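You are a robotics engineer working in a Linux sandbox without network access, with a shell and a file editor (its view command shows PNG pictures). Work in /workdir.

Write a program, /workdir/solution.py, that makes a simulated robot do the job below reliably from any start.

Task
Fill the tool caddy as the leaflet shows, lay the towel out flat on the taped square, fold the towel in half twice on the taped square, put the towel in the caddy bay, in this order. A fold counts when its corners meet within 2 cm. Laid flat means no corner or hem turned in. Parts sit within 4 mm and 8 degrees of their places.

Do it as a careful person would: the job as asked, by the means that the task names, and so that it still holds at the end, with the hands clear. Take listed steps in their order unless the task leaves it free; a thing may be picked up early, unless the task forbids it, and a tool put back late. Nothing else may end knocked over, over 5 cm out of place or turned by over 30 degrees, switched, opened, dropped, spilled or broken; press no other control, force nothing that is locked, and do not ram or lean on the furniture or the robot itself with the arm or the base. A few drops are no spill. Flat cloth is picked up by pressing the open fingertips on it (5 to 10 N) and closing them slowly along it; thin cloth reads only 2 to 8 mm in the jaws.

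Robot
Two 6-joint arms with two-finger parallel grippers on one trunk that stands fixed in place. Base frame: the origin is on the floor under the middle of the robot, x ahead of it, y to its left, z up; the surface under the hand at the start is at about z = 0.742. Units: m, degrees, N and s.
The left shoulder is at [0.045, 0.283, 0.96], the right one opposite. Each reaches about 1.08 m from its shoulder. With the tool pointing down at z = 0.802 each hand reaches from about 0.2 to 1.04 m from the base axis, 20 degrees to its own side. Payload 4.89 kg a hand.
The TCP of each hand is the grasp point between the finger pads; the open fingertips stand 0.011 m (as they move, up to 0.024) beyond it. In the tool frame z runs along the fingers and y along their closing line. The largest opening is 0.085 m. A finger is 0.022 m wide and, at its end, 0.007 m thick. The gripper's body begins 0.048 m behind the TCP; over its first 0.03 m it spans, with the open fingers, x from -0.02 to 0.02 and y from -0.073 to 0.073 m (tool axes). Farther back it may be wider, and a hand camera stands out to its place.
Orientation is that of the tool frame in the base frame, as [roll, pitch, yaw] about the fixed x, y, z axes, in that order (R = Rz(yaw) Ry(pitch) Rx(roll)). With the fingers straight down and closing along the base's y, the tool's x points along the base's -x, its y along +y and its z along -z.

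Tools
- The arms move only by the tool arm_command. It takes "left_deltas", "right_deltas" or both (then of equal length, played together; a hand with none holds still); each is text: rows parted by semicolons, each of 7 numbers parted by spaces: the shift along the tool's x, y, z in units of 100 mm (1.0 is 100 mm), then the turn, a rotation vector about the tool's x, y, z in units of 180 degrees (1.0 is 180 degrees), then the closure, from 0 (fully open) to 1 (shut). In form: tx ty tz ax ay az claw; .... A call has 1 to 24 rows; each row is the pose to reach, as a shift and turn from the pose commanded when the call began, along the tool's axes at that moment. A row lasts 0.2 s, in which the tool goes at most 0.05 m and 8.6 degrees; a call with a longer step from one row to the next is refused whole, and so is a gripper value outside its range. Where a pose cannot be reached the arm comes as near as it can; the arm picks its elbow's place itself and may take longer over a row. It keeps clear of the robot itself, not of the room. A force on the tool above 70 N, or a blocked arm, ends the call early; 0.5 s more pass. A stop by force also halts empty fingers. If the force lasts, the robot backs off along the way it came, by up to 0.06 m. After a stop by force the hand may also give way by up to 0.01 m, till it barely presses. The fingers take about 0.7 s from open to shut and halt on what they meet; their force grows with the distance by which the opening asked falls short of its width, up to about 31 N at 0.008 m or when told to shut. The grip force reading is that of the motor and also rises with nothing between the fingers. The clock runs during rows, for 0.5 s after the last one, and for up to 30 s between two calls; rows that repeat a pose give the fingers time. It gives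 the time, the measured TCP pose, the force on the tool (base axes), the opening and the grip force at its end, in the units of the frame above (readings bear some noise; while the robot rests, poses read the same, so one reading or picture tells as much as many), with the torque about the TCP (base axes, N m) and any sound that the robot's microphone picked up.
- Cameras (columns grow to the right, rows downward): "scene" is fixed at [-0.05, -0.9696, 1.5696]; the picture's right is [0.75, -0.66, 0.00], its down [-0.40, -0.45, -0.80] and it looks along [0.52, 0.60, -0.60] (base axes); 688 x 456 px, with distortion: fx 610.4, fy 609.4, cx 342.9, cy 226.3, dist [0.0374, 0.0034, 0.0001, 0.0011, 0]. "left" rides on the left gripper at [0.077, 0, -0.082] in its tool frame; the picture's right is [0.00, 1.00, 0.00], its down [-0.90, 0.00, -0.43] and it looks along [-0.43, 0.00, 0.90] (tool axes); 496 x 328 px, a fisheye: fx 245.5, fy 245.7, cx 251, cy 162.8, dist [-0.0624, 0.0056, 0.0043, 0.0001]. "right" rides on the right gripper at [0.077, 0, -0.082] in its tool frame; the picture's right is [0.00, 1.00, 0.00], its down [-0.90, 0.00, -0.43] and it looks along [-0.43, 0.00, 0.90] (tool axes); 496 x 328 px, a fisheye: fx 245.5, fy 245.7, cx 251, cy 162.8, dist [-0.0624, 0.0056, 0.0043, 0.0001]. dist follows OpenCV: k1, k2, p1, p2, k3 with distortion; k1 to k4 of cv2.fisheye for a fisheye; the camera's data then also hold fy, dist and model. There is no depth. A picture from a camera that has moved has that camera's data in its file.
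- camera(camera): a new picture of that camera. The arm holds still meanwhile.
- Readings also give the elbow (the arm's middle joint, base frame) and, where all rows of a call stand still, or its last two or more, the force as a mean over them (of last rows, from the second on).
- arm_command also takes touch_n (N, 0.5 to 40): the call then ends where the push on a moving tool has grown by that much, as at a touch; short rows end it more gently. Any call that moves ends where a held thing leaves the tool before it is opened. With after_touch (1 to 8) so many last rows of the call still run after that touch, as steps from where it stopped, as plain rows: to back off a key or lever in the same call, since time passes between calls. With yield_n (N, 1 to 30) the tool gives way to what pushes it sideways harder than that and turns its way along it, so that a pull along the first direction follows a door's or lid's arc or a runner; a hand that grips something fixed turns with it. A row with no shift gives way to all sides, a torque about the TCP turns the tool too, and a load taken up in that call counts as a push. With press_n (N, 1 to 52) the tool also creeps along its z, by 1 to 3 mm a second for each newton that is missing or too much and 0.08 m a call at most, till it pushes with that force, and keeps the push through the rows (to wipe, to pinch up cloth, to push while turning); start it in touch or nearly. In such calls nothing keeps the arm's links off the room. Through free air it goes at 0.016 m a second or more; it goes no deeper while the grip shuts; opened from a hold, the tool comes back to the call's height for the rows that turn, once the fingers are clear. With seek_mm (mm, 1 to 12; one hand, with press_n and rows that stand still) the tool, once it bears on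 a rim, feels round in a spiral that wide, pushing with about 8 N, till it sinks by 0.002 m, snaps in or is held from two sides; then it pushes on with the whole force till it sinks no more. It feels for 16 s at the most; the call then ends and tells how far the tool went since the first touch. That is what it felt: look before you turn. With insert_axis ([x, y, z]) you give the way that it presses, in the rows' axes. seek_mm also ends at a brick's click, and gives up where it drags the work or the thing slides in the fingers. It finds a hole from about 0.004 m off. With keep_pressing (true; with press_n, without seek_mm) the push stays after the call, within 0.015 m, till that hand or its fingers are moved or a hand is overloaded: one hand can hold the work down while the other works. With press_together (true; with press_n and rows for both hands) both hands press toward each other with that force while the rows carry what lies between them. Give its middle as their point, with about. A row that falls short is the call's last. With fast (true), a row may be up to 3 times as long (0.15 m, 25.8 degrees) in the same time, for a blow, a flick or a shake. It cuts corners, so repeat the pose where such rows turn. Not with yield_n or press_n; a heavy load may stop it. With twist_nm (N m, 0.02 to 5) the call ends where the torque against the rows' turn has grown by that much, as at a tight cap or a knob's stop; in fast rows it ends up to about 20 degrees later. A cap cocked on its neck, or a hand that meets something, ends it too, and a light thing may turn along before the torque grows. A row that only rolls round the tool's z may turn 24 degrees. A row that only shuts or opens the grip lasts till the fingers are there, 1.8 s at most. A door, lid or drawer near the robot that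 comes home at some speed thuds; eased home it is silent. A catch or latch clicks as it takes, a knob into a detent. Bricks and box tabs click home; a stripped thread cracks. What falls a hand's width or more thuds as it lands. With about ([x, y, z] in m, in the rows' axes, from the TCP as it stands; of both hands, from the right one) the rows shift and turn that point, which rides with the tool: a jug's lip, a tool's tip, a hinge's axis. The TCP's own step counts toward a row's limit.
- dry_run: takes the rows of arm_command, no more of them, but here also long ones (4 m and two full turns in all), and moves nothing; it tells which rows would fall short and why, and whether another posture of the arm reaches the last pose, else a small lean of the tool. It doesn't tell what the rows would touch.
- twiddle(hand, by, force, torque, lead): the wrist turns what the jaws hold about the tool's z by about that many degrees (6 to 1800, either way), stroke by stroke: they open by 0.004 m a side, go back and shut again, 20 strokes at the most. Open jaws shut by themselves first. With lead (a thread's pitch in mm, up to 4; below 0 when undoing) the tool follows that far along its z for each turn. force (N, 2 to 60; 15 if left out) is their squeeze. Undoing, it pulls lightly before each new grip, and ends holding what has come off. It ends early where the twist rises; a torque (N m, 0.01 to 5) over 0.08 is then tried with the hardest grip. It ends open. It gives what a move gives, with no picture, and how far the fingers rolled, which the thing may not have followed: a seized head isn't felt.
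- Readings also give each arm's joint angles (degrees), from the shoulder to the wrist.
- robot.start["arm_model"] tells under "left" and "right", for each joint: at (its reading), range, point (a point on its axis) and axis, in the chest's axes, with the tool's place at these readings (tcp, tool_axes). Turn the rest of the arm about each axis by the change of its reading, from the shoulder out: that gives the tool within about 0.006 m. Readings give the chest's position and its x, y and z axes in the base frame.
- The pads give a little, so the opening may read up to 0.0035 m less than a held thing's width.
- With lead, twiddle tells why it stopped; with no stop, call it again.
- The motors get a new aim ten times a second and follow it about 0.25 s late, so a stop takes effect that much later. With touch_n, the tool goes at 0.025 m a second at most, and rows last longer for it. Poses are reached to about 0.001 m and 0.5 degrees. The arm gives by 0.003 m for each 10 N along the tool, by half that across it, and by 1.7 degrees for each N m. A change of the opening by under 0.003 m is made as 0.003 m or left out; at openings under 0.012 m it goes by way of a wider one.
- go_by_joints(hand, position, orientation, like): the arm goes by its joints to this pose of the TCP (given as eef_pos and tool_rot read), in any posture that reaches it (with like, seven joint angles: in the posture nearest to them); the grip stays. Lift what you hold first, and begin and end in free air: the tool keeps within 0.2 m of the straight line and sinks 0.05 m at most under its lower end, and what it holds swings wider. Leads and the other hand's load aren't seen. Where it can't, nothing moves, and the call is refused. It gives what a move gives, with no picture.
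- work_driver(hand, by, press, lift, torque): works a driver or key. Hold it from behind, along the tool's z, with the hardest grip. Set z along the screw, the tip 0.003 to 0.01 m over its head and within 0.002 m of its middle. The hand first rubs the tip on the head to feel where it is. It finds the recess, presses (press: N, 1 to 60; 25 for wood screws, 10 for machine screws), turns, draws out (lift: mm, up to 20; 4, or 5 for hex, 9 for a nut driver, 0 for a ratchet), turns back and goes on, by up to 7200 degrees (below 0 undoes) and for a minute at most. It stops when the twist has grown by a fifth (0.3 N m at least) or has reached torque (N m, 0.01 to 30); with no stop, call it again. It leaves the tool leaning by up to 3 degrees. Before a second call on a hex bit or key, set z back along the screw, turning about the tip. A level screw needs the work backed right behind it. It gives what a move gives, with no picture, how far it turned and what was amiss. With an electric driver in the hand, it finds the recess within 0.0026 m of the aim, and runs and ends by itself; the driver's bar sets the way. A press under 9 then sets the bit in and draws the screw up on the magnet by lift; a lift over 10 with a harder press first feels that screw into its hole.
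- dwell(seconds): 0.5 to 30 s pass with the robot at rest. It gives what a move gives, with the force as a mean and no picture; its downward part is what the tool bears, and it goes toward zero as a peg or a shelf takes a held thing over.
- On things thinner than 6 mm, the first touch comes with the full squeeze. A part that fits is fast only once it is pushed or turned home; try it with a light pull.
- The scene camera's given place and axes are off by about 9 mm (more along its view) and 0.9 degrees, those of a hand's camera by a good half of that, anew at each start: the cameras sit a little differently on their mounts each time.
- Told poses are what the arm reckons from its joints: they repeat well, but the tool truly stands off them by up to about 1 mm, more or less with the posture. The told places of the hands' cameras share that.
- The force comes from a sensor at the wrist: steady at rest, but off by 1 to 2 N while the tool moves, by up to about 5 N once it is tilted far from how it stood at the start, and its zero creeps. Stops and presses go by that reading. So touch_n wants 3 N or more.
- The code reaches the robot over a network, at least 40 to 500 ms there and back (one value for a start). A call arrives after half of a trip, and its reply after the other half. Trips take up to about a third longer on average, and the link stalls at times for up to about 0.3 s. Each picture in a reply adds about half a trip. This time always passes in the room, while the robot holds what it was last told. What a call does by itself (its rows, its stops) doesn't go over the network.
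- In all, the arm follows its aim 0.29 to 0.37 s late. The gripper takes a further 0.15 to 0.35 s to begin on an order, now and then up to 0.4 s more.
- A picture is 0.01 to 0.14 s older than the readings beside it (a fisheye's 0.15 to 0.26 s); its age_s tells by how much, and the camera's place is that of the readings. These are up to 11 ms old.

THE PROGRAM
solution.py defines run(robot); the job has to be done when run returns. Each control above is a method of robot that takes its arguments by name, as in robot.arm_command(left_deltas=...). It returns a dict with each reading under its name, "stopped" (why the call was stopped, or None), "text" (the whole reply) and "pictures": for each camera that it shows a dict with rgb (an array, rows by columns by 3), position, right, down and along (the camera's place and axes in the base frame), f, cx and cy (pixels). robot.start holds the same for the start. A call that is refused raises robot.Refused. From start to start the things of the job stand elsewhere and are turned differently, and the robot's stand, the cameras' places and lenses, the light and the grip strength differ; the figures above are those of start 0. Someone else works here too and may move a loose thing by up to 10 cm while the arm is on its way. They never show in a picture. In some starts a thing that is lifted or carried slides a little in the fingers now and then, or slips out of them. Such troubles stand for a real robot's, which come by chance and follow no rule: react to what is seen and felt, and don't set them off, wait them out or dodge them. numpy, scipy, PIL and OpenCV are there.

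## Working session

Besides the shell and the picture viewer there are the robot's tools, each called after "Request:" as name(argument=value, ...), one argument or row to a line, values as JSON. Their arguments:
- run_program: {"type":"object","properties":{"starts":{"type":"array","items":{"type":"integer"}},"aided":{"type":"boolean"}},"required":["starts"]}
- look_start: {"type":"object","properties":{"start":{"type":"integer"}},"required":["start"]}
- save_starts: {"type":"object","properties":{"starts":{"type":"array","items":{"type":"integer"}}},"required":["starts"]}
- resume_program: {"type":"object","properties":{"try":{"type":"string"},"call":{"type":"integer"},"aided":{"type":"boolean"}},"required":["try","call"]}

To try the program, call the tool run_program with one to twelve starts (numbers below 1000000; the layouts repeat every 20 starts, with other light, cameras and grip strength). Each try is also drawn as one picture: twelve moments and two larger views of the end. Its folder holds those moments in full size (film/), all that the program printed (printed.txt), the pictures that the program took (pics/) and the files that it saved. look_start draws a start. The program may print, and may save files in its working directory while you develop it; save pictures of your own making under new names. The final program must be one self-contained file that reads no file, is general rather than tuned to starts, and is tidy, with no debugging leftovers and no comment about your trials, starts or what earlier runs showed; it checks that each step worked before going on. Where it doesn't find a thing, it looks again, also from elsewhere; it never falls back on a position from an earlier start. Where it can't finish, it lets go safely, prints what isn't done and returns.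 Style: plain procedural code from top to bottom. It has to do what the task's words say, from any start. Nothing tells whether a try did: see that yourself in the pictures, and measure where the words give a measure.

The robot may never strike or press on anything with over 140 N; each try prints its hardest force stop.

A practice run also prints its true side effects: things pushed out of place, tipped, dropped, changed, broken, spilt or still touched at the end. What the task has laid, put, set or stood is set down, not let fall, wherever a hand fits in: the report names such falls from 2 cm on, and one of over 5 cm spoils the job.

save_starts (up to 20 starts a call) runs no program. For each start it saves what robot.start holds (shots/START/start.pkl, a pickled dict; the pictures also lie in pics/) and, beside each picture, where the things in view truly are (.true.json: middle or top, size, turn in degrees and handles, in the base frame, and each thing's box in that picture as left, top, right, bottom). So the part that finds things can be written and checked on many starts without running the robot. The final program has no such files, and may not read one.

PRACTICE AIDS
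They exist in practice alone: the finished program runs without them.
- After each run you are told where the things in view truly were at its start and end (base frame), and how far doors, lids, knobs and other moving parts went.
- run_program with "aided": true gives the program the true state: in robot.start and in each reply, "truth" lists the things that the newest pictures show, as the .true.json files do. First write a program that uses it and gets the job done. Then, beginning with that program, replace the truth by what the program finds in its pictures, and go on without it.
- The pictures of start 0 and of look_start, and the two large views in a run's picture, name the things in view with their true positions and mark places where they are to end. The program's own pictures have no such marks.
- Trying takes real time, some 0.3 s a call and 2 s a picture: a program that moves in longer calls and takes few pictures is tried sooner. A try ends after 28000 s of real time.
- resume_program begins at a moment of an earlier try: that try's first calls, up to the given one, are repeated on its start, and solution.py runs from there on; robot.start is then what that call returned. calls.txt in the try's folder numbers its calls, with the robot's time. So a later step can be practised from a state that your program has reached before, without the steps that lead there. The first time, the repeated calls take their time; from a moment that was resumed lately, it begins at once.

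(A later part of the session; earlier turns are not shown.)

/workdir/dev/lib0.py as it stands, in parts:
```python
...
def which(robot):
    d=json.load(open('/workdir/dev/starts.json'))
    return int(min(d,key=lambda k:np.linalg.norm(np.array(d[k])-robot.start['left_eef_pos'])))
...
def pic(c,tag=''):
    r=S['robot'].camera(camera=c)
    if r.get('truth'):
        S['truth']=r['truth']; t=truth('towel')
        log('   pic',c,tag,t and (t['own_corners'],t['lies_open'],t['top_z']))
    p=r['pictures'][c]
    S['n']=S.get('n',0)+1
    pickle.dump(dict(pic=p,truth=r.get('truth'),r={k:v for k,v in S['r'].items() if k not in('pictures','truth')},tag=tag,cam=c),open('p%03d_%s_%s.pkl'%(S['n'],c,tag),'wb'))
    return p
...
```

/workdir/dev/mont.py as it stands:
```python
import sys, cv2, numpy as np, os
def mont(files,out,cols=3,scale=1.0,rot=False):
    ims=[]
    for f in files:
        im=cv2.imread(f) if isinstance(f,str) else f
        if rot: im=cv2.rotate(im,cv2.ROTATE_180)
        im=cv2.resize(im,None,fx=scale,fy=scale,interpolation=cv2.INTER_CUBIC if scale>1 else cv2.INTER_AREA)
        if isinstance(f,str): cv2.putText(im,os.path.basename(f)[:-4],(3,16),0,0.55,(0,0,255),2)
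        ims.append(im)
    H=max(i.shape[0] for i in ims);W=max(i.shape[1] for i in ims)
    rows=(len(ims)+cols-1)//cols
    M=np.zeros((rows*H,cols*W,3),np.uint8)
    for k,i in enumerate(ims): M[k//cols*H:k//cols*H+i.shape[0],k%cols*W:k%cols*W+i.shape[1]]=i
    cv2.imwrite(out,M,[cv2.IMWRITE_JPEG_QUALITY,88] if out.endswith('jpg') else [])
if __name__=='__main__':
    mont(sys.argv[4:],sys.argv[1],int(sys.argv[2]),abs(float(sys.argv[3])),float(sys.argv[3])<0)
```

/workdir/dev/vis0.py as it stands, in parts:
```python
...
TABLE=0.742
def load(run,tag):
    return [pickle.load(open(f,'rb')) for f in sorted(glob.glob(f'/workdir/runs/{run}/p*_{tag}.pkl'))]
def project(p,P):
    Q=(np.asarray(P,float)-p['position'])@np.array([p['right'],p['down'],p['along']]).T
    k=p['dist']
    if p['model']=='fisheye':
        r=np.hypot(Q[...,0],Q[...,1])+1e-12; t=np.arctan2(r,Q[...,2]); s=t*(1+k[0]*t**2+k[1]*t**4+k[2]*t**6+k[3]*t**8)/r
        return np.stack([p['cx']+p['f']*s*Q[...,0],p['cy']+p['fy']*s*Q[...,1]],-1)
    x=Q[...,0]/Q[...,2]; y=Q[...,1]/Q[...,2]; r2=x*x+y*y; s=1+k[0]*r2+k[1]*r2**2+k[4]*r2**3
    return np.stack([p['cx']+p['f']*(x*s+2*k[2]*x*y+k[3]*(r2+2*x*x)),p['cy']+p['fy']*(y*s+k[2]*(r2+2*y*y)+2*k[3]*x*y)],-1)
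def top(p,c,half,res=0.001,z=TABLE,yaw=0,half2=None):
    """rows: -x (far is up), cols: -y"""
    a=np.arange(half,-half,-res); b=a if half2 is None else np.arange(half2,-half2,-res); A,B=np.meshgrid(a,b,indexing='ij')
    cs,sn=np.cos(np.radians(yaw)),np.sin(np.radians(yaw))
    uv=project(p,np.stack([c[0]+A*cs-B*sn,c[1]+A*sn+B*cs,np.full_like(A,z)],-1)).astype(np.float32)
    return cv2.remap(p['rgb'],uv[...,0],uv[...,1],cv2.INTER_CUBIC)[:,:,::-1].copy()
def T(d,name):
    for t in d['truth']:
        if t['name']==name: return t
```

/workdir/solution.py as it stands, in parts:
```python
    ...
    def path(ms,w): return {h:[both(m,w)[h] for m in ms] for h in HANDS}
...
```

Request:
run_program(
  starts=[1,21,41,61,81,101,121,141,161,181,201,221],
  aided=true,
)

```text
start 1: the program ran to its end; ended at 17 s after 6 calls; force stops 0; side effects: gk towel is still touched; picture: runs/008_start1/film.png
truly, at the start (base frame, m): tool caddy middle [0.624, -0.077, 0.756], turned -93.0 degrees; agate mortar middle [0.478, -0.285, 0.761], turned -90.0 degrees; brass sieve middle [0.551, -0.286, 0.76], turned -90.0 degrees; agate pestle middle [0.609, -0.286, 0.783], turned -90.0 degrees; powder brush middle [0.66, -0.286, 0.797], turned -90.0 degrees; micro spatula middle [0.711, -0.286, 0.802], turned -90.0 degrees; towel middle [0.535, 0.241, 0.759], its own corners [[0.491, 0.153, 0.743], [0.51, 0.292, 0.751], [0.501, 0.405, 0.743], [0.678, 0.206, 0.743]], 36% lying open; taped square top [0.65, 0.31, 0.742], turned -90.0 degrees; caddy bay top [0.588, -0.075, 0.746], turned -93.0 degrees; white drying tray middle [0.591, -0.286, 0.754], turned -90.0 degrees; grinding kit leaflet middle [0.919, -0.189, 0.875], turned -88.0 degrees
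truly, at the end (base frame, m): tool caddy middle [0.624, -0.077, 0.756], turned -93.0 degrees; agate mortar middle [0.478, -0.285, 0.761], turned -90.0 degrees; brass sieve middle [0.551, -0.286, 0.76], turned -90.0 degrees; agate pestle middle [0.609, -0.286, 0.783], turned -90.0 degrees; powder brush middle [0.66, -0.286, 0.797], turned -90.0 degrees; micro spatula middle [0.711, -0.286, 0.802], turned -90.0 degrees; towel middle [0.524, 0.165, 0.888], its own corners [[0.434, 0.246, 0.792], [0.594, 0.136, 0.743], [0.556, 0.231, 0.853], [0.5, 0.151, 1.095]], 17% lying open; taped square top [0.65, 0.31, 0.742], turned -90.0 degrees; caddy bay top [0.588, -0.075, 0.746], turned -93.0 degrees
('fix', 30, 0.015, 0.045, 0.35, 0, 0.025, 'open', 0.045)
miss (0.0003, 0.0024)

start 21: the program ran to its end; ended at 80 s after 38 calls; force stops 0; side effects: none; picture: runs/008_start21/film.png
truly, at the start (base frame, m): tool caddy middle [0.624, -0.077, 0.756], turned -93.0 degrees; agate mortar middle [0.478, -0.285, 0.761], turned -90.0 degrees; brass sieve middle [0.551, -0.286, 0.76], turned -90.0 degrees; agate pestle middle [0.609, -0.286, 0.783], turned -90.0 degrees; powder brush middle [0.66, -0.286, 0.797], turned -90.0 degrees; micro spatula middle [0.711, -0.286, 0.802], turned -90.0 degrees; towel middle [0.535, 0.241, 0.759], its own corners [[0.491, 0.153, 0.743], [0.51, 0.292, 0.751], [0.501, 0.405, 0.743], [0.678, 0.206, 0.743]], 36% lying open; taped square top [0.65, 0.31, 0.742], turned -90.0 degrees; caddy bay top [0.588, -0.075, 0.746], turned -93.0 degrees; white drying tray middle [0.591, -0.286, 0.754], turned -90.0 degrees; grinding kit leaflet middle [0.919, -0.189, 0.875], turned -88.0 degrees
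truly, at the end (base frame, m): tool caddy middle [0.624, -0.077, 0.756], turned -93.0 degrees; agate mortar middle [0.478, -0.285, 0.761], turned -90.0 degrees; brass sieve middle [0.551, -0.286, 0.76], turned -90.0 degrees; agate pestle middle [0.609, -0.286, 0.783], turned -90.0 degrees; powder brush middle [0.66, -0.286, 0.797], turned -90.0 degrees; micro spatula middle [0.711, -0.286, 0.802], turned -90.0 degrees; towel middle [0.595, 0.017, 0.762], its own corners [[0.509, 0.14, 0.743], [0.572, 0.045, 0.749], [0.592, -0.061, 0.747], [0.548, 0.091, 0.743]], 30% lying open; taped square top [0.65, 0.31, 0.742], turned -90.0 degrees; caddy bay top [0.588, -0.075, 0.746], turned -93.0 degrees; white drying tray middle [0.591, -0.286, 0.754], turned -90.0 degrees; grinding kit leaflet middle [0.919, -0.189, 0.875], turned -88.0 degrees
('x', 30, 0.015, 0.025, 0.35, 30, 0.015, 'open', 0.025)
flat 01:292 12:351 23:278 03:345 02:455 13:445 open 0.97 top 13
held1 01:293 12:20 23:287 03:32 02:292 13:290 open 0.47 top 32 (0.0024, 0.0024)
fold1 01:292 12:15 23:287 03:18 02:290 13:288 open 0.50 top 16
held2 01:233 12:235 23:27 03:17 02:28 13:228 open 0.32 top 44 0.002
fold2 01:234 12:241 23:26 03:18 02:25 13:229 open 0.33 top 30
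lift 01:85 12:74 23:102 03:23 02:124 13:70 open 0.22 top 214 0.002
bay 01:114 12:107 23:158 03:62 02:217 13:52 open 0.30 top 47

start 41: the program ran to its end; ended at 91 s after 38 calls; force stops 0; side effects: none; picture: runs/008_start41/film.png
truly, at the start (base frame, m): tool caddy middle [0.624, -0.077, 0.756], turned -93.0 degrees; agate mortar middle [0.478, -0.285, 0.761], turned -90.0 degrees; brass sieve middle [0.551, -0.286, 0.76], turned -90.0 degrees; agate pestle middle [0.609, -0.286, 0.783], turned -90.0 degrees; powder brush middle [0.66, -0.286, 0.797], turned -90.0 degrees; micro spatula middle [0.711, -0.286, 0.802], turned -90.0 degrees; towel middle [0.535, 0.241, 0.759], its own corners [[0.491, 0.153, 0.743], [0.51, 0.292, 0.751], [0.501, 0.405, 0.743], [0.678, 0.206, 0.743]], 36% lying open; taped square top [0.65, 0.31, 0.742], turned -90.0 degrees; caddy bay top [0.588, -0.075, 0.746], turned -93.0 degrees; white drying tray middle [0.591, -0.286, 0.754], turned -90.0 degrees; grinding kit leaflet middle [0.919, -0.189, 0.875], turned -88.0 degrees
truly, at the end (base frame, m): tool caddy middle [0.624, -0.077, 0.756], turned -93.0 degrees; agate mortar middle [0.478, -0.285, 0.761], turned -90.0 degrees; brass sieve middle [0.551, -0.286, 0.76], turned -90.0 degrees; agate pestle middle [0.609, -0.286, 0.783], turned -90.0 degrees; powder brush middle [0.66, -0.286, 0.797], turned -90.0 degrees; micro spatula middle [0.711, -0.286, 0.802], turned -90.0 degrees; towel middle [0.589, -0.052, 0.765], its own corners [[0.538, -0.109, 0.747], [0.523, -0.09, 0.75], [0.535, -0.132, 0.752], [0.59, 0.072, 0.788]], 20% lying open; taped square top [0.65, 0.31, 0.742], turned -90.0 degrees; caddy bay top [0.588, -0.075,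 0.746], turned -93.0 degrees; white drying tray middle [0.591, -0.286, 0.754], turned -90.0 degrees; grinding kit leaflet middle [0.919, -0.189, 0.875], turned -88.0 degrees
('yaw', 0, 0.005, 0.035, 0.25, 0, 0.015, 'mid', 0.03)
flat 01:293 12:345 23:276 03:348 02:450 13:447 open 0.98 top 13
held1 01:290 12:48 23:242 03:37 02:273 13:263 open 0.50 top 19 (0.0019, 0.0019)
fold1 01:292 12:31 23:256 03:36 02:282 13:268 open 0.50 top 21
held2 01:68 12:40 23:19 03:36 02:54 13:42 open 0.25 top 47 0.0041
fold2 01:46 12:48 23:35 03:35 02:36 13:22 open 0.26 top 38
lift 01:76 12:17 23:82 03:60 02:65 13:80 open 0.11 top 221 0.0041
bay 01:24 12:43 23:214 03:192 02:23 13:179 open 0.20 top 60

start 61: the program ran to its end; ended at 86 s after 38 calls; force stops 0; side effects: none; picture: runs/008_start61/film.png
truly, at the start (base frame, m): tool caddy middle [0.624, -0.077, 0.756], turned -93.0 degrees; agate mortar middle [0.478, -0.285, 0.761], turned -90.0 degrees; brass sieve middle [0.551, -0.286, 0.76], turned -90.0 degrees; agate pestle middle [0.609, -0.286, 0.783], turned -90.0 degrees; powder brush middle [0.66, -0.286, 0.797], turned -90.0 degrees; micro spatula middle [0.711, -0.286, 0.802], turned -90.0 degrees; towel middle [0.535, 0.241, 0.759], its own corners [[0.491, 0.153, 0.743], [0.51, 0.292, 0.751], [0.501, 0.405, 0.743], [0.678, 0.206, 0.743]], 36% lying open; taped square top [0.65, 0.31, 0.742], turned -90.0 degrees; caddy bay top [0.588, -0.075, 0.746], turned -93.0 degrees; white drying tray middle [0.591, -0.286, 0.754], turned -90.0 degrees; grinding kit leaflet middle [0.919, -0.189, 0.875], turned -88.0 degrees
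truly, at the end (base frame, m): tool caddy middle [0.624, -0.077, 0.756], turned -93.0 degrees; agate mortar middle [0.478, -0.285, 0.761], turned -90.0 degrees; brass sieve middle [0.551, -0.286, 0.76], turned -90.0 degrees; agate pestle middle [0.609, -0.286, 0.783], turned -90.0 degrees; powder brush middle [0.66, -0.286, 0.797], turned -90.0 degrees; micro spatula middle [0.711, -0.286, 0.802], turned -90.0 degrees; towel middle [0.547, 0.215, 0.747], its own corners [[0.463, 0.136, 0.743], [0.472, 0.16, 0.75], [0.48, 0.13, 0.746], [0.474, 0.153, 0.761]], 26% lying open; taped square top [0.65, 0.31, 0.742], turned -90.0 degrees; caddy bay top [0.588, -0.075, 0.746], turned -93.0 degrees; white drying tray middle [0.591, -0.286, 0.754], turned -90.0 degrees; grinding kit leaflet middle [0.919, -0.189, 0.875], turned -88.0 degrees
('yaw', 0, 0.015, 0.035, 0.5, 0, 0.015, 'spine', 0.035)
flat 01:291 12:347 23:287 03:348 02:456 13:447 open 0.98 top 11
held1 01:291 12:37 23:240 03:43 02:273 13:261 open 0.51 top 29 (0.0019, 0.0019)
fold1 01:291 12:8 23:276 03:28 02:294 13:273 open 0.51 top 19
held2 01:79 12:10 23:46 03:28 02:70 13:55 open 0.25 top 36 0.004
fold2 01:17 12:18 23:29 03:26 02:17 13:11 open 0.26 top 29
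lift 01:26 12:31 23:28 03:27 02:18 13:13 open 0.26 top 31 0.0
bay 01:26 12:31 23:28 03:27 02:18 13:13 open 0.26 top 31

start 81: the program ran to its end; ended at 94 s after 38 calls; force stops 0; side effects: none; picture: runs/008_start81/film.png
truly, at the start (base frame, m): tool caddy middle [0.624, -0.077, 0.756], turned -93.0 degrees; agate mortar middle [0.478, -0.285, 0.761], turned -90.0 degrees; brass sieve middle [0.551, -0.286, 0.76], turned -90.0 degrees; agate pestle middle [0.609, -0.286, 0.783], turned -90.0 degrees; powder brush middle [0.66, -0.286, 0.797], turned -90.0 degrees; micro spatula middle [0.711, -0.286, 0.802], turned -90.0 degrees; towel middle [0.535, 0.241, 0.759], its own corners [[0.491, 0.153, 0.743], [0.51, 0.292, 0.751], [0.501, 0.405, 0.743], [0.678, 0.206, 0.743]], 36% lying open; taped square top [0.65, 0.31, 0.742], turned -90.0 degrees; caddy bay top [0.588, -0.075, 0.746], turned -93.0 degrees; white drying tray middle [0.591, -0.286, 0.754], turned -90.0 degrees
truly, at the end (base frame, m): tool caddy middle [0.624, -0.077, 0.756], turned -93.0 degrees; agate mortar middle [0.478, -0.285, 0.761], turned -90.0 degrees; brass sieve middle [0.551, -0.286, 0.76], turned -90.0 degrees; agate pestle middle [0.609, -0.286, 0.783], turned -90.0 degrees; powder brush middle [0.66, -0.286, 0.797], turned -90.0 degrees; micro spatula middle [0.711, -0.286, 0.802], turned -90.0 degrees; towel middle [0.601, 0.026, 0.76], its own corners [[0.509, 0.136, 0.743], [0.666, 0.07, 0.782], [0.512, -0.139, 0.749], [0.516, 0.026, 0.747]], 32% lying open; taped square top [0.65, 0.31, 0.742], turned -90.0 degrees; caddy bay top [0.588, -0.075, 0.746], turned -93.0 degrees; white drying tray middle [0.591, -0.286, 0.754], turned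 -90.0 degrees; grinding kit leaflet middle [0.919, -0.189, 0.875], turned -88.0 degrees
('yaw', 30, 0.015, 0.035, 0.5, 30, 0.015, 'corner', 0.04)
flat 01:290 12:349 23:281 03:342 02:452 13:443 open 0.98 top 13
held1 01:290 12:32 23:241 03:39 02:273 13:260 open 0.50 top 28 (0.0016, 0.0023)
fold1 01:290 12:9 23:279 03:24 02:298 13:271 open 0.51 top 17
held2 01:171 12:108 23:54 03:23 02:71 13:153 open 0.25 top 49 0.0037
fold2 01:183 12:117 23:55 03:23 02:71 13:167 open 0.25 top 40
lift 01:187 12:210 23:226 03:23 02:248 13:170 open 0.24 top 214 0.0021
bay 01:174 12:261 23:165 03:110 02:275 13:160 open 0.32 top 54

start 101: the program ran to its end; ended at 90 s after 38 calls; force stops 0; side effects: none; picture: runs/008_start101/film.png
truly, at the start (base frame, m): tool caddy middle [0.624, -0.077, 0.756], turned -93.0 degrees; agate mortar middle [0.478, -0.285, 0.761], turned -90.0 degrees; brass sieve middle [0.551, -0.286, 0.76], turned -90.0 degrees; agate pestle middle [0.609, -0.286, 0.783], turned -90.0 degrees; powder brush middle [0.66, -0.286, 0.797], turned -90.0 degrees; micro spatula middle [0.711, -0.286, 0.802], turned -90.0 degrees; towel middle [0.535, 0.241, 0.759], its own corners [[0.491, 0.153, 0.743], [0.51, 0.292, 0.751], [0.501, 0.405, 0.743], [0.678, 0.206, 0.743]], 36% lying open; taped square top [0.65, 0.31, 0.742], turned -90.0 degrees; caddy bay top [0.588, -0.075, 0.746], turned -93.0 degrees; white drying tray middle [0.591, -0.286, 0.754], turned -90.0 degrees; grinding kit leaflet middle [0.919, -0.189, 0.875], turned -88.0 degrees
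truly, at the end (base frame, m): tool caddy middle [0.624, -0.077, 0.756], turned -93.0 degrees; agate mortar middle [0.478, -0.285, 0.761], turned -90.0 degrees; brass sieve middle [0.551, -0.286, 0.76], turned -90.0 degrees; agate pestle middle [0.609, -0.286, 0.783], turned -90.0 degrees; powder brush middle [0.66, -0.286, 0.797], turned -90.0 degrees; micro spatula middle [0.711, -0.286, 0.802], turned -90.0 degrees; towel middle [0.594, 0.003, 0.756], its own corners [[0.508, 0.181, 0.743], [0.542, 0.064, 0.757], [0.547, -0.121, 0.747], [0.611, 0.005, 0.751]], 47% lying open; taped square top [0.65, 0.31, 0.742], turned -90.0 degrees; caddy bay top [0.588, -0.075, 0.746], turned -93.0 degrees; white drying tray middle [0.591, -0.286, 0.754], turned -90.0 degrees; grinding kit leaflet middle [0.919, -0.189, 0.875], turned -88.0 degrees
('x', 0, 0.025, 0.03, 0.35, 0, 0.005, 'near', 0.045)
flat 01:291 12:348 23:285 03:348 02:456 13:447 open 0.98 top 11
held1 01:290 12:40 23:290 03:49 02:299 13:286 open 0.50 top 41 (0.002, 0.0024)
fold1 01:290 12:7 23:292 03:19 02:296 13:286 open 0.51 top 17
held2 01:270 12:208 23:59 03:16 02:64 13:265 open 0.35 top 33 0.0024
fold2 01:273 12:277 23:9 03:17 02:18 13:268 open 0.36 top 32
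lift 01:124 12:97 23:61 03:165 02:196 13:46 open 0.21 top 218 0.0088
bay 01:122 12:185 23:141 03:204 02:304 13:90 open 0.47 top 43

start 121: the program ran to its end; ended at 76 s after 38 calls; force stops 2, the hardest at 144 N; side effects: pressed on the robot itself with the arm or base; picture: runs/008_start121/film.png
truly, at the start (base frame, m): tool caddy middle [0.624, -0.077, 0.756], turned -93.0 degrees; agate mortar middle [0.478, -0.285, 0.761], turned -90.0 degrees; brass sieve middle [0.551, -0.285, 0.76], turned -90.0 degrees; agate pestle middle [0.609, -0.286, 0.783], turned -90.0 degrees; powder brush middle [0.66, -0.286, 0.797], turned -90.0 degrees; micro spatula middle [0.711, -0.286, 0.802], turned -90.0 degrees; towel middle [0.535, 0.241, 0.759], its own corners [[0.491, 0.153, 0.743], [0.51, 0.293, 0.751], [0.5, 0.406, 0.743], [0.678, 0.207, 0.743]], 36% lying open; taped square top [0.65, 0.31, 0.742], turned -90.0 degrees; caddy bay top [0.588, -0.075, 0.746], turned -93.0 degrees; white drying tray middle [0.591, -0.286, 0.754], turned -90.0 degrees; grinding kit leaflet middle [0.919, -0.188, 0.875], turned -88.0 degrees
truly, at the end (base frame, m): tool caddy middle [0.624, -0.077, 0.756], turned -93.0 degrees; agate mortar middle [0.478, -0.285, 0.761], turned -90.0 degrees; brass sieve middle [0.551, -0.285, 0.76], turned -90.0 degrees; agate pestle middle [0.609, -0.286, 0.783], turned -90.0 degrees; powder brush middle [0.66, -0.286, 0.797], turned -90.0 degrees; micro spatula middle [0.711, -0.286, 0.802], turned -90.0 degrees; towel middle [0.547, 0.263, 0.747], its own corners [[0.462, 0.159, 0.743], [0.486, 0.444, 0.757], [0.485, 0.162, 0.754], [0.479, 0.178, 0.761]], 37% lying open; taped square top [0.65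, 0.31, 0.742], turned -90.0 degrees; caddy bay top [0.588, -0.075, 0.746], turned -93.0 degrees; white drying tray middle [0.591, -0.286, 0.754], turned -90.0 degrees; grinding kit leaflet middle [0.919, -0.188, 0.875], turned -88.0 degrees
('yaw', 45, 0.01, 0.03, 0.35, 45, 0.01, 'far', 0.035)
flat 01:290 12:350 23:283 03:343 02:454 13:444 open 0.97 top 12
held1 01:289 12:45 23:240 03:37 02:270 13:262 open 0.50 top 32 (0.0021, 0.0021)
fold1 01:288 12:6 23:266 03:31 02:285 13:269 open 0.51 top 20
held2 01:283 12:229 23:40 03:31 02:69 13:263 open 0.37 top 55 0.0059
fold2 01:286 12:282 23:18 03:31 02:25 13:266 open 0.37 top 31
lift 01:286 12:282 23:18 03:31 02:25 13:266 open 0.37 top 31 0.0
bay 01:286 12:282 23:18 03:31 02:25 13:266 open 0.37 top 31

start 141: the program ran to its end; ended at 88 s after 38 calls; force stops 0; side effects: none; picture: runs/008_start141/film.png
truly, at the start (base frame, m): tool caddy middle [0.624, -0.077, 0.756], turned -93.0 degrees; agate mortar middle [0.478, -0.285, 0.761], turned -90.0 degrees; brass sieve middle [0.551, -0.286, 0.76], turned -90.0 degrees; agate pestle middle [0.609, -0.286, 0.783], turned -90.0 degrees; powder brush middle [0.66, -0.286, 0.797], turned -90.0 degrees; micro spatula middle [0.711, -0.286, 0.802], turned -90.0 degrees; towel middle [0.535, 0.241, 0.759], its own corners [[0.491, 0.153, 0.743], [0.51, 0.292, 0.751], [0.501, 0.405, 0.743], [0.678, 0.206, 0.743]], 36% lying open; taped square top [0.65, 0.31, 0.742], turned -90.0 degrees; caddy bay top [0.588, -0.075, 0.746], turned -93.0 degrees; white drying tray middle [0.591, -0.286, 0.754], turned -90.0 degrees; grinding kit leaflet middle [0.919, -0.189, 0.875], turned -88.0 degrees
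truly, at the end (base frame, m): tool caddy middle [0.624, -0.077, 0.756], turned -93.0 degrees; agate mortar middle [0.478, -0.285, 0.761], turned -90.0 degrees; brass sieve middle [0.551, -0.286, 0.76], turned -90.0 degrees; agate pestle middle [0.609, -0.286, 0.783], turned -90.0 degrees; powder brush middle [0.66, -0.286, 0.797], turned -90.0 degrees; micro spatula middle [0.711, -0.286, 0.802], turned -90.0 degrees; towel middle [0.572, -0.088, 0.761], its own corners [[0.616, -0.055, 0.762], [0.559, 0.005, 0.749], [0.473, -0.076, 0.761], [0.516, -0.035, 0.758]], 20% lying open; taped square top [0.65, 0.31, 0.742], turned -90.0 degrees; caddy bay top [0.588, -0.075, 0.746], turned -93.0 degrees; white drying tray middle [0.591, -0.286, 0.754], turned -90.0 degrees; grinding kit leaflet middle [0.919, -0.189, 0.875], turned -88.0 degrees
('x', 45, 0.01, 0.03, 0.2, 30, 0.015, 'spine', 0.025)
flat 01:292 12:350 23:281 03:341 02:455 13:441 open 0.97 top 15
held1 01:291 12:36 23:291 03:38 02:295 13:291 open 0.47 top 38 (0.0029, 0.0035)
fold1 01:290 12:20 23:286 03:12 02:288 13:287 open 0.49 top 16
held2 01:287 12:255 23:40 03:12 02:50 13:285 open 0.36 top 36 0.0024
fold2 01:290 12:281 23:25 03:15 02:35 13:289 open 0.36 top 32
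lift 01:132 12:171 23:26 03:99 02:105 13:165 open 0.12 top 217 0.0024
bay 01:83 12:118 23:59 03:102 02:144 13:59 open 0.20 top 54

start 161: the program ran to its end; ended at 86 s after 38 calls; force stops 0; side effects: none; picture: runs/008_start161/film.png
truly, at the start (base frame, m): tool caddy middle [0.624, -0.077, 0.756], turned -93.0 degrees; agate mortar middle [0.478, -0.285, 0.761], turned -90.0 degrees; brass sieve middle [0.551, -0.286, 0.76], turned -90.0 degrees; agate pestle middle [0.609, -0.286, 0.783], turned -90.0 degrees; powder brush middle [0.66, -0.286, 0.797], turned -90.0 degrees; micro spatula middle [0.711, -0.286, 0.802], turned -90.0 degrees; towel middle [0.535, 0.241, 0.759], its own corners [[0.491, 0.153, 0.743], [0.51, 0.292, 0.751], [0.501, 0.405, 0.743], [0.678, 0.206, 0.743]], 36% lying open; taped square top [0.65, 0.31, 0.742], turned -90.0 degrees; caddy bay top [0.588, -0.075, 0.746], turned -93.0 degrees; white drying tray middle [0.591, -0.286, 0.754], turned -90.0 degrees; grinding kit leaflet middle [0.919, -0.189, 0.875], turned -88.0 degrees
truly, at the end (base frame, m): tool caddy middle [0.624, -0.077, 0.756], turned -93.0 degrees; agate mortar middle [0.478, -0.285, 0.761], turned -90.0 degrees; brass sieve middle [0.551, -0.286, 0.76], turned -90.0 degrees; agate pestle middle [0.609, -0.286, 0.783], turned -90.0 degrees; powder brush middle [0.66, -0.286, 0.797], turned -90.0 degrees; micro spatula middle [0.711, -0.286, 0.802], turned -90.0 degrees; towel middle [0.591, 0.019, 0.76], its own corners [[0.52, 0.166, 0.743], [0.518, -0.06, 0.762], [0.504, -0.074, 0.748], [0.505, 0.08, 0.744]], 33% lying open; taped square top [0.65, 0.31, 0.742], turned -90.0 degrees; caddy bay top [0.588, -0.075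, 0.746], turned -93.0 degrees; white drying tray middle [0.591, -0.286, 0.754], turned -90.0 degrees; grinding kit leaflet middle [0.919, -0.189, 0.875], turned -88.0 degrees
('yaw', 0, 0.025, 0.035, 0.35, 0, 0.025, 'open', 0.035)
flat 01:290 12:349 23:286 03:346 02:456 13:445 open 0.98 top 12
held1 01:290 12:44 23:239 03:45 02:272 13:261 open 0.49 top 40 (0.002, 0.0023)
fold1 01:290 12:10 23:280 03:22 02:296 13:274 open 0.51 top 18
held2 01:70 12:14 23:42 03:22 02:63 13:51 open 0.25 top 58 0.0043
fold2 01:21 12:29 23:37 03:22 02:20 13:16 open 0.26 top 36
lift 01:140 12:105 23:152 03:23 02:168 13:121 open 0.18 top 216 0.0023
bay 01:226 12:24 23:154 03:87 02:240 13:141 open 0.33 top 62

start 181: the program ran to its end; ended at 84 s after 38 calls; force stops 0; side effects: none; picture: runs/008_start181/film.png
truly, at the start (base frame, m): tool caddy middle [0.624, -0.077, 0.756], turned -93.0 degrees; agate mortar middle [0.478, -0.285, 0.761], turned -90.0 degrees; brass sieve middle [0.551, -0.286, 0.76], turned -90.0 degrees; agate pestle middle [0.609, -0.286, 0.783], turned -90.0 degrees; powder brush middle [0.66, -0.286, 0.797], turned -90.0 degrees; micro spatula middle [0.711, -0.286, 0.802], turned -90.0 degrees; towel middle [0.535, 0.241, 0.759], its own corners [[0.491, 0.153, 0.743], [0.51, 0.292, 0.751], [0.501, 0.405, 0.743], [0.678, 0.206, 0.743]], 36% lying open; taped square top [0.65, 0.31, 0.742], turned -90.0 degrees; caddy bay top [0.588, -0.075, 0.746], turned -93.0 degrees; white drying tray middle [0.591, -0.286, 0.754], turned -90.0 degrees; grinding kit leaflet middle [0.919, -0.189, 0.875], turned -88.0 degrees
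truly, at the end (base frame, m): tool caddy middle [0.624, -0.077, 0.756], turned -93.0 degrees; agate mortar middle [0.478, -0.285, 0.761], turned -90.0 degrees; brass sieve middle [0.551, -0.286, 0.76], turned -90.0 degrees; agate pestle middle [0.609, -0.286, 0.783], turned -90.0 degrees; powder brush middle [0.66, -0.286, 0.797], turned -90.0 degrees; micro spatula middle [0.711, -0.286, 0.802], turned -90.0 degrees; towel middle [0.595, 0.034, 0.762], its own corners [[0.518, 0.053, 0.779], [0.542, -0.105, 0.781], [0.528, 0.153, 0.751], [0.52, 0.117, 0.743]], 32% lying open; taped square top [0.65, 0.31, 0.742], turned -90.0 degrees; caddy bay top [0.588, -0.075, 0.746], turned -93.0 degrees; white drying tray middle [0.591, -0.286, 0.754], turned -90.0 degrees; grinding kit leaflet middle [0.919, -0.189, 0.875], turned -88.0 degrees
('yaw', 30, 0.02, 0.035, 0.35, 30, 0.02, 'near', 0.035)
flat 01:291 12:344 23:288 03:345 02:455 13:444 open 0.97 top 12
held1 01:290 12:39 23:236 03:42 02:265 13:263 open 0.50 top 31 (0.002, 0.0024)
fold1 01:290 12:8 23:279 03:21 02:290 13:279 open 0.51 top 18
held2 01:65 12:28 23:38 03:21 02:58 13:47 open 0.25 top 50 0.0044
fold2 01:27 12:26 23:21 03:14 02:15 13:15 open 0.26 top 29
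lift 01:214 12:218 23:17 03:9 02:20 13:206 open 0.12 top 215 0.0104
bay 01:159 12:260 23:37 03:73 02:104 13:226 open 0.32 top 54

start 201: the program ran to its end; ended at 85 s after 38 calls; force stops 0; side effects: none; picture: runs/008_start201/film.png
truly, at the start (base frame, m): tool caddy middle [0.624, -0.077, 0.756], turned -93.0 degrees; agate mortar middle [0.478, -0.285, 0.761], turned -90.0 degrees; brass sieve middle [0.551, -0.286, 0.76], turned -90.0 degrees; agate pestle middle [0.609, -0.286, 0.783], turned -90.0 degrees; powder brush middle [0.66, -0.286, 0.797], turned -90.0 degrees; micro spatula middle [0.711, -0.286, 0.802], turned -90.0 degrees; towel middle [0.535, 0.241, 0.759], its own corners [[0.491, 0.153, 0.743], [0.51, 0.292, 0.751], [0.501, 0.405, 0.743], [0.678, 0.206, 0.743]], 36% lying open; taped square top [0.65, 0.31, 0.742], turned -90.0 degrees; caddy bay top [0.588, -0.075, 0.746], turned -93.0 degrees; white drying tray middle [0.591, -0.286, 0.754], turned -90.0 degrees; grinding kit leaflet middle [0.919, -0.189, 0.875], turned -88.0 degrees
truly, at the end (base frame, m): tool caddy middle [0.624, -0.077, 0.756], turned -93.0 degrees; agate mortar middle [0.478, -0.285, 0.761], turned -90.0 degrees; brass sieve middle [0.551, -0.286, 0.76], turned -90.0 degrees; agate pestle middle [0.609, -0.286, 0.783], turned -90.0 degrees; powder brush middle [0.66, -0.286, 0.797], turned -90.0 degrees; micro spatula middle [0.711, -0.286, 0.802], turned -90.0 degrees; towel middle [0.566, -0.085, 0.763], its own corners [[0.551, -0.029, 0.748], [0.618, -0.014, 0.747], [0.607, -0.165, 0.758], [0.56, 0.014, 0.747]], 19% lying open; taped square top [0.65, 0.31, 0.742], turned -90.0 degrees; caddy bay top [0.588, -0.075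, 0.746], turned -93.0 degrees; white drying tray middle [0.591, -0.286, 0.754], turned -90.0 degrees; grinding kit leaflet middle [0.919, -0.189, 0.875], turned -88.0 degrees
('fix', 0, 0.015, 0.03, 0.25, 0, 0.015, 'spine', 0.045)
flat 01:292 12:323 23:287 03:342 02:441 13:441 open 0.97 top 15
held1 01:287 12:39 23:244 03:33 02:267 13:266 open 0.45 top 39 (0.0023, 0.0023)
fold1 01:288 12:57 23:273 03:36 02:288 13:280 open 0.45 top 22
held2 01:243 12:224 23:48 03:35 02:76 13:238 open 0.30 top 48 0.0035
fold2 01:247 12:276 23:49 03:34 02:78 13:242 open 0.32 top 34
lift 01:123 12:127 23:79 03:24 02:99 13:127 open 0.12 top 213 0.002
bay 01:68 12:151 23:185 03:43 02:147 13:64 open 0.19 top 67

start 221: the program ran to its end; ended at 26 s after 8 calls; force stops 0; side effects: gk towel is still touched; picture: runs/008_start221/film.png
truly, at the start (base frame, m): tool caddy middle [0.624, -0.077, 0.756], turned -93.0 degrees; agate mortar middle [0.478, -0.285, 0.761], turned -90.0 degrees; brass sieve middle [0.551, -0.286, 0.76], turned -90.0 degrees; agate pestle middle [0.609, -0.286, 0.783], turned -90.0 degrees; powder brush middle [0.66, -0.286, 0.797], turned -90.0 degrees; micro spatula middle [0.711, -0.286, 0.802], turned -90.0 degrees; towel middle [0.535, 0.241, 0.759], its own corners [[0.491, 0.153, 0.743], [0.51, 0.292, 0.751], [0.501, 0.405, 0.743], [0.678, 0.206, 0.743]], 36% lying open; taped square top [0.65, 0.31, 0.742], turned -90.0 degrees; caddy bay top [0.588, -0.075, 0.746], turned -93.0 degrees; white drying tray middle [0.591, -0.286, 0.754], turned -90.0 degrees
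truly, at the end (base frame, m): tool caddy middle [0.624, -0.077, 0.756], turned -93.0 degrees; agate mortar middle [0.478, -0.285, 0.761], turned -90.0 degrees; brass sieve middle [0.551, -0.286, 0.76], turned -90.0 degrees; agate pestle middle [0.609, -0.286, 0.783], turned -90.0 degrees; powder brush middle [0.66, -0.286, 0.797], turned -90.0 degrees; micro spatula middle [0.711, -0.286, 0.802], turned -90.0 degrees; towel middle [0.514, 0.169, 0.892], its own corners [[0.517, 0.11, 0.777], [0.526, 0.288, 0.743], [0.493, 0.157, 0.856], [0.5, 0.144, 1.1]], 20% lying open; taped square top [0.65, 0.31, 0.742], turned -90.0 degrees; caddy bay top [0.588, -0.075, 0.746], turned -93.0 degrees
('x', 0, 0.015, 0.03, 0.5, 45, 0.015, 'mid', 0.04)
miss (0.0, 0.0028)
```

```bash
cd /workdir; grep -n -B3 -A1 -i "stopped\|force" runs/008_start121/log.txt | cut -c1-330 | tail -22; for s in 61 181 101 161; do ls runs/008_start$s/pics | tr '\n' ' '; echo; done
cat > dev/show.py <<'E'
import sys; sys.path.insert(0,'/workdir/dev')
from vis0 import *; from mont import mont
# show.py out half cols run:tag ...
out=sys.argv[1]; half=float(sys.argv[2]); cols=int(sys.argv[3]); ims=[]
for a in sys.argv[4:]:
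    run,tag=a.split(':')
    for d in load(run,tag):
        t=T(d,'towel'); C=np.array(t['own_corners']); c=t['centre']
        res=half/190
        im=top(d['pic'],c,half,res,z=TABLE+0.005)
        p=d['pic']
        for i,q in enumerate(C):
            g=p['position']+(q-p['position'])*(TABLE+0.005-p['position'][2])/(q[2]-p['position'][2])
            uv=(int((half-(g[1]-c[1]))/res),int((half-(g[0]-c[0]))/res)); cv2.circle(im,uv,2,(255,0,0),-1); cv2.putText(im,str(i),(uv[0]+3,uv[1]+12),0,0.4,(255,0,0),1)
        cv2.putText(im,a,(3,12),0,0.4,(0,0,0),1); ims.append(im)
mont(ims,out,cols,1)
E
python3 dev/show.py v/a.png 0.2 4 008_start61:fold1 008_start181:fold1 008_start101:fold1 008_start161:fold1 008_start61:fold2 008_start181:fold2 008_start101:fold2 008_start161:fold2
```

```text
3-   6.3    14 press    l [0.5034, 0.3983, 0.7627] F[-1.1, -2.2, 7.8] gap 0.0553 g2 | r [0.6714, 0.2075, 0.763] F[-0.6, -1.6, 8.1] gap 0.0553 g2  
4-   9.2    29 pinch    l [0.5143, 0.3741, 0.7675] F[0.8, 0.5, 4.4] gap 0.0018 g38 | r [0.644, 0.2098, 0.767] F[0.2, 0.5, 7.8] gap 0.0028 g34  
5-  12.2    47 lift     l [0.5011, 0.4153, 1.1197] F[0.0, -1.6, -0.1] gap 0.0018 g38 | r [0.4985, 0.1846, 1.1171] F[0.1, -0.1, 0.4] gap 0.0024 g33  
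6:  14.2    55 stretch  l [0.5016, 0.4359, 1.1194] F[-0.4, -3.3, 0.4] gap 0.0018 g38 | r [0.4989, 0.1641, 1.1168] F[-0.1, 2.2, 0.0] gap 0.0024 g33 stopped in row 7 (left hand): the force on the tool changed  
7-  18.7    72 lay      l [0.7801, 0.4319, 0.7867] F[-0.2, -1.7, 0.2] gap 0.0018 g38 | r [0.7816, 0.1681, 0.7885] F[-0.6, 0.4, 0.2] gap 0.0024 g33  
--
24-  58.4   209 fold     l [0.5291, 0.1878, 0.7931] F[-0.6, 0.1, 0.7] gap 0.0059 g24  ['left hand out of reach, approached as far as the arm can: row 15 (row 15: the arm would meet the other arm; short by 0.005 m and 0.0 degrees)']
25-   pic left held2 ([[0.462, 0.159, 0.743], [0.485, 0.441, 0.759], [0.48, 0.213, 0.783], [0.478, 0.178, 0.762]], 0.37, 0.797)
26-  59.7   215 open     l [0.53, 0.1886, 0.7931] F[-0.4, 0.4, 1.0] gap 0.0301 g0  
27:  61.5   220 up       l [0.5426, 0.1794, 0.8736] F[-1.2, -7.3, -1.9] gap 0.0437 g0 | r [0.4637, 0.1201, 0.9156] F[1.6, 7.7, 2.3] gap 0.0329 g3 stopped in row 7 (left hand): the force on the tool passed i ['stops so far: 1, the hardest at 97 N']
28-   pic left fold2 ([[0.462, 0.159, 0.743], [0.486, 0.444, 0.757], [0.485, 0.162, 0.754], [0.479, 0.178, 0.761]], 0.37, 0.773)
29:  63.1   224 go       l [0.5858, 0.2354, 0.8992] F[-1.2, 0.2, 2.8] gap 0.0759 g0 stopped in row 4 (right hand): the force on the tool passed  ['the right forearm leant on something, up to 453 N', 'hardest press of base, trunk or arm so far: 403 N', 'stops so far: 2, the hardest at 144 N']
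30-  65.1   227 over     l [0.5862, 0.2359, 0.8979] F[-0.7, 0.8, 1.1] gap 0.0553 g0  ['left hand out of reach, approached as far as the arm can: row 1 (row 1: the arm would meet the other arm; short by 0.008 m and 8.0 degrees)', 'the right forearm leant on something, up to 52 N', 'hardest press of base, trunk or arm so far: 403 
000_left.json 000_left.png 000_right.json 000_right.png 000_scene.json 000_scene.png 015_left.json 015_left.png 023_left.json 023_left.png 027_left.json 027_left.png 035_left.json 035_left.png 039_left.json 039_left.png 047_scene.json 047_scene.png 052_left.json 052_left.png 
000_left.json 000_left.png 000_right.json 000_right.png 000_scene.json 000_scene.png 014_left.json 014_left.png 022_left.json 022_left.png 026_left.json 026_left.png 034_left.json 034_left.png 038_left.json 038_left.png 046_scene.json 046_scene.png 051_left.json 051_left.png 
000_left.json 000_left.png 000_right.json 000_right.png 000_scene.json 000_scene.png 014_left.json 014_left.png 022_left.json 022_left.png 026_left.json 026_left.png 034_left.json 034_left.png 038_left.json 038_left.png 046_scene.json 046_scene.png 052_left.json 052_left.png 
000_left.json 000_left.png 000_right.json 000_right.png 000_scene.json 000_scene.png 014_left.json 014_left.png 022_left.json 022_left.png 027_left.json 027_left.png 035_left.json 035_left.png 038_left.json 038_left.png 046_scene.json 046_scene.png 051_left.json 051_left.png 
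```

View /workdir/v/a.png

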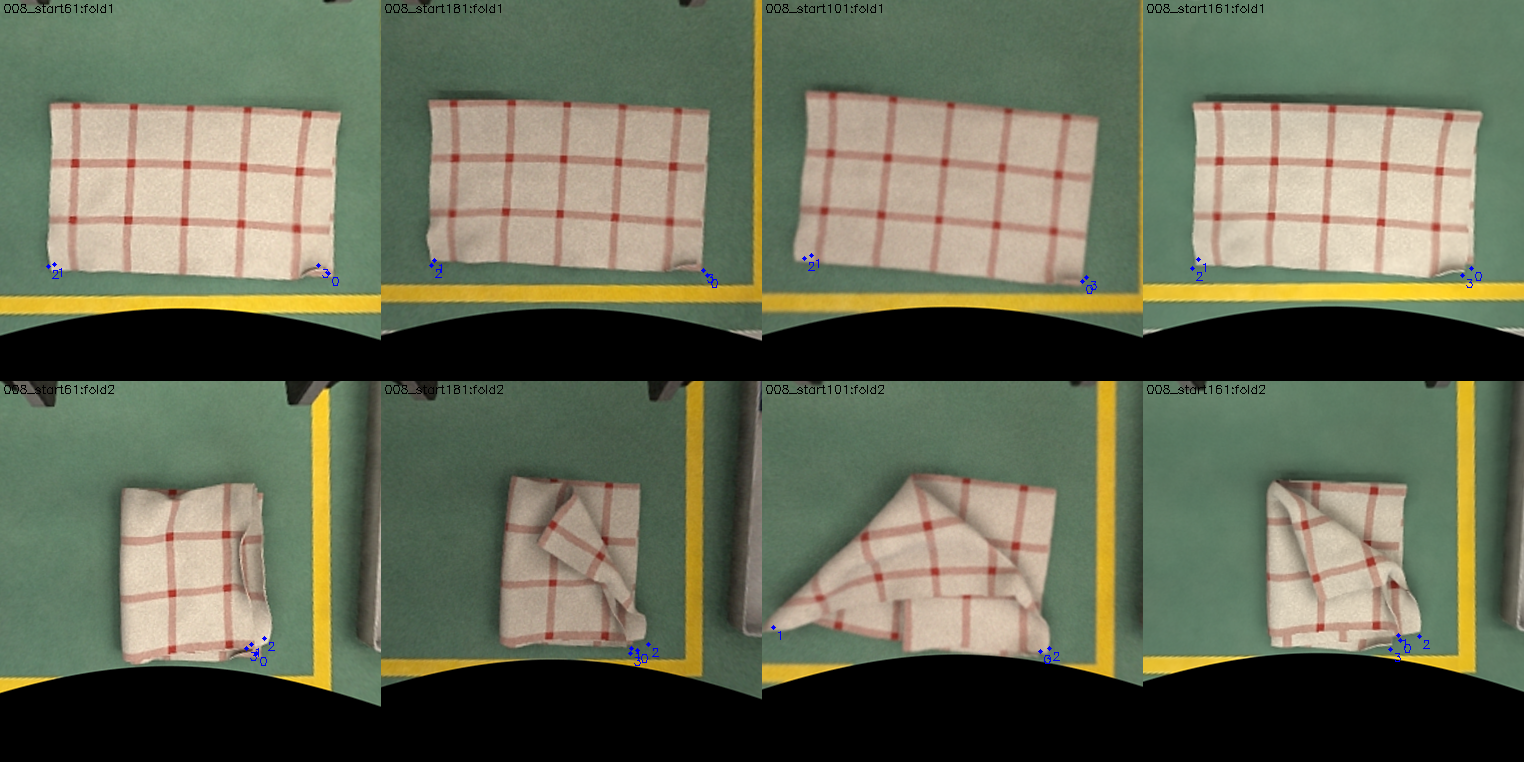

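```bash
cd /workdir
for s in 61 181 161 101 21 141 41 81; do echo == $s; grep -E "over|press|pinch" runs/008_start$s/log.txt | tail -6 | cut -c1-110 | awk '{$2="";print}'; done | cut -c1-100; cat runs/008_start61/calls.txt | cut -c1-90 | sed -n 20,36p
```

```text
== 61
54.7  over l [0.5525, 0.4368, 0.7719] F[-0.2, 0.7, 0.5] gap 0.0548 g0
56.4  press l [0.5528, 0.4373, 0.7642] F[-0.5, 0.6, 1.6] gap 0.0548 g0
60.0  pinch l [0.5526, 0.4099, 0.7689] F[-1.0, 1.3, 7.5] gap 0.0040 g38
70.8  over l [0.5568, 0.2916, 0.7782] F[-0.3, -0.6, 0.2] gap 0.0552 g0
72.4  press l [0.5566, 0.2915, 0.769] F[-1.0, 0.1, 0.1] gap 0.0552 g0
75.4  pinch l [0.557, 0.2644, 0.7695] F[-0.1, 2.4, 8.2] gap 0.0072 g5
== 181
50.7  over l [0.5277, 0.4371, 0.7717] F[-0.2, -0.4, -0.1] gap 0.0555 g0
52.2  press l [0.5277, 0.4373, 0.7634] F[0.1, 0.2, 4.4] gap 0.0560 g1
55.1  pinch l [0.527, 0.4099, 0.7678] F[0.2, 1.3, 5.7] gap 0.0044 g20
67.2  over l [0.4706, 0.2155, 0.7778] F[-0.3, -0.4, -0.1] gap 0.0552 g0
68.7  press l [0.47, 0.2156, 0.7687] F[0.1, -0.2, -0.2] gap 0.0548 g0
71.6  pinch l [0.4979, 0.2143, 0.7695] F[-2.2, 0.2, 7.2] gap 0.0108 g18
== 161
54.1  over l [0.5236, 0.4447, 0.7719] F[-0.3, -0.4, 0.0] gap 0.0548 g0
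55.7  press l [0.5232, 0.4447, 0.7641] F[-0.5, 0.0, 1.8] gap 0.0548 g0
58.7  pinch l [0.5228, 0.4177, 0.7683] F[0.2, 1.5, 5.8] gap 0.0043 g34
70.3  over l [0.5341, 0.167, 0.7781] F[0.0, -0.1, -0.1] gap 0.0551 g0
71.9  press l [0.5343, 0.1673, 0.7686] F[-0.3, -0.4, 1.6] gap 0.0554 g0
74.9  pinch l [0.5351, 0.1939, 0.7718] F[-0.4, -2.4, 7.0] gap 0.0053 g6
== 101
53.0  over l [0.5348, 0.4467, 0.7733] F[0.1, 0.1, 0.0] gap 0.0552 g0
54.7  press l [0.5347, 0.4465, 0.7644] F[-0.2, -0.2, 0.4] gap 0.0552 g0
57.8  pinch l [0.5331, 0.4202, 0.7675] F[0.7, 1.8, 6.9] gap 0.0024 g28
71.4  over l [0.4817, 0.2828, 0.7773] F[0.0, -0.3, 0.1] gap 0.0552 g0
73.1  press l [0.482, 0.2825, 0.7691] F[0.1, 0.1, 0.1] gap 0.0552 g0
76.2  pinch l [0.5094, 0.2801, 0.7691] F[-1.6, -0.1, 5.6] gap 0.0088 g27
== 21
49.2  over l [0.537, 0.4519, 0.7716] F[-0.5, 0.3, 0.6] gap 0.0552 g0
50.8  press l [0.5374, 0.4522, 0.7643] F[0.0, 0.2, 4.5] gap 0.0557 g1
53.7  pinch l [0.5367, 0.4259, 0.7682] F[-0.2, 1.7, 7.4] gap 0.0020 g43
64.6  over l [0.535, 0.2186, 0.7785] F[-0.2, -0.4, 0.7] gap 0.0548 g0
66.1  press l [0.535, 0.2188, 0.7694] F[0.2, -0.2, 0.7] gap 0.0548 g0
69.0  pinch l [0.5362, 0.2462, 0.7698] F[-0.4, -1.7, 6.1] gap 0.0020 g42
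== 141
53.7  over l [0.5018, 0.4369, 0.773] F[-0.4, -0.3, -0.1] gap 0.0552 g0
55.4  press l [0.5019, 0.4371, 0.7645] F[-0.3, -0.2, 1.3] gap 0.0552 g0
58.5  pinch l [0.5007, 0.4105, 0.7681] F[0.3, 1.2, 5.9] gap 0.0024 g17
70.2  over l [0.5589, 0.3613, 0.7779] F[-0.4, -0.9, 0.3] gap 0.0557 g0
71.9  press l [0.5589, 0.3614, 0.7685] F[-0.7, -0.8, 0.4] gap 0.0557 g0
75.0  pinch l [0.5581, 0.334, 0.7678] F[-0.8, 0.4, 8.2] gap 0.0024 g25
== 41
54.4  over l [0.4844, 0.4287, 0.7722] F[-0.5, -0.4, 0.2] gap 0.0552 g0
56.0  press l [0.4845, 0.429, 0.7647] F[-0.2, -0.2, 3.1] gap 0.0557 g1
59.0  pinch l [0.4879, 0.4023, 0.7686] F[-0.2, 1.6, 8.1] gap 0.0041 g44
70.2  over l [0.5483, 0.2708, 0.7774] F[-0.3, 0.0, 0.3] gap 0.0605 g0
71.8  press l [0.5484, 0.2707, 0.7679] F[0.0, -0.2, 0.2] gap 0.0607 g1
79.5  pinch l [0.549, 0.2713, 0.7712] F[1.0, 1.3, 7.8] gap 0.0043 g6
== 81
57.3  over l [0.5491, 0.4274, 0.7705] F[0.0, 0.3, 0.5] gap 0.0557 g0
59.1  press l [0.5491, 0.4274, 0.7637] F[-0.9, 1.1, 3.9] gap 0.0557 g0
62.3  pinch l [0.5499, 0.4001, 0.7682] F[-1.0, 1.0, 7.6] gap 0.0037 g21
75.6  over l [0.5143, 0.207, 0.7787] F[0.3, 0.0, 0.4] gap 0.0557 g0
77.4  press l [0.5142, 0.2069, 0.77] F[-0.4, -0.4, 1.5] gap 0.0557 g1
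80.6  pinch l [0.5334, 0.2271, 0.7701] F[-0.2, -1.5, 5.8] gap 0.0021 g19
20 53.3 s arm_command
21 54.7 s arm_command
22 56.4 s arm_command
23 60.0 s arm_command
24 64.0 s arm_command
25 64.1 s camera
26 65.8 s arm_command
27 67.9 s arm_command
28 68.0 s camera
29 69.5 s arm_command
30 70.8 s arm_command
31 72.4 s arm_command
32 75.4 s arm_command
33 77.0 s arm_command
34 77.1 s camera
35 81.9 s arm_command
36 83.5 s arm_command
```

```bash
cd /workdir; python3 - <<'E'
import sys; sys.path.insert(0,'dev')
from mont import mont
import cv2
ims=[cv2.imread(f'runs/008_start{s}/pics/{n}_left.png')[::-1,::-1] for s,n in [(61,'023'),(61,'027'),(61,'035'),(61,'039'),(101,'022'),(101,'034')]]
mont(ims,'v/a.png',3,1)
E
```

```text
(no output)
```

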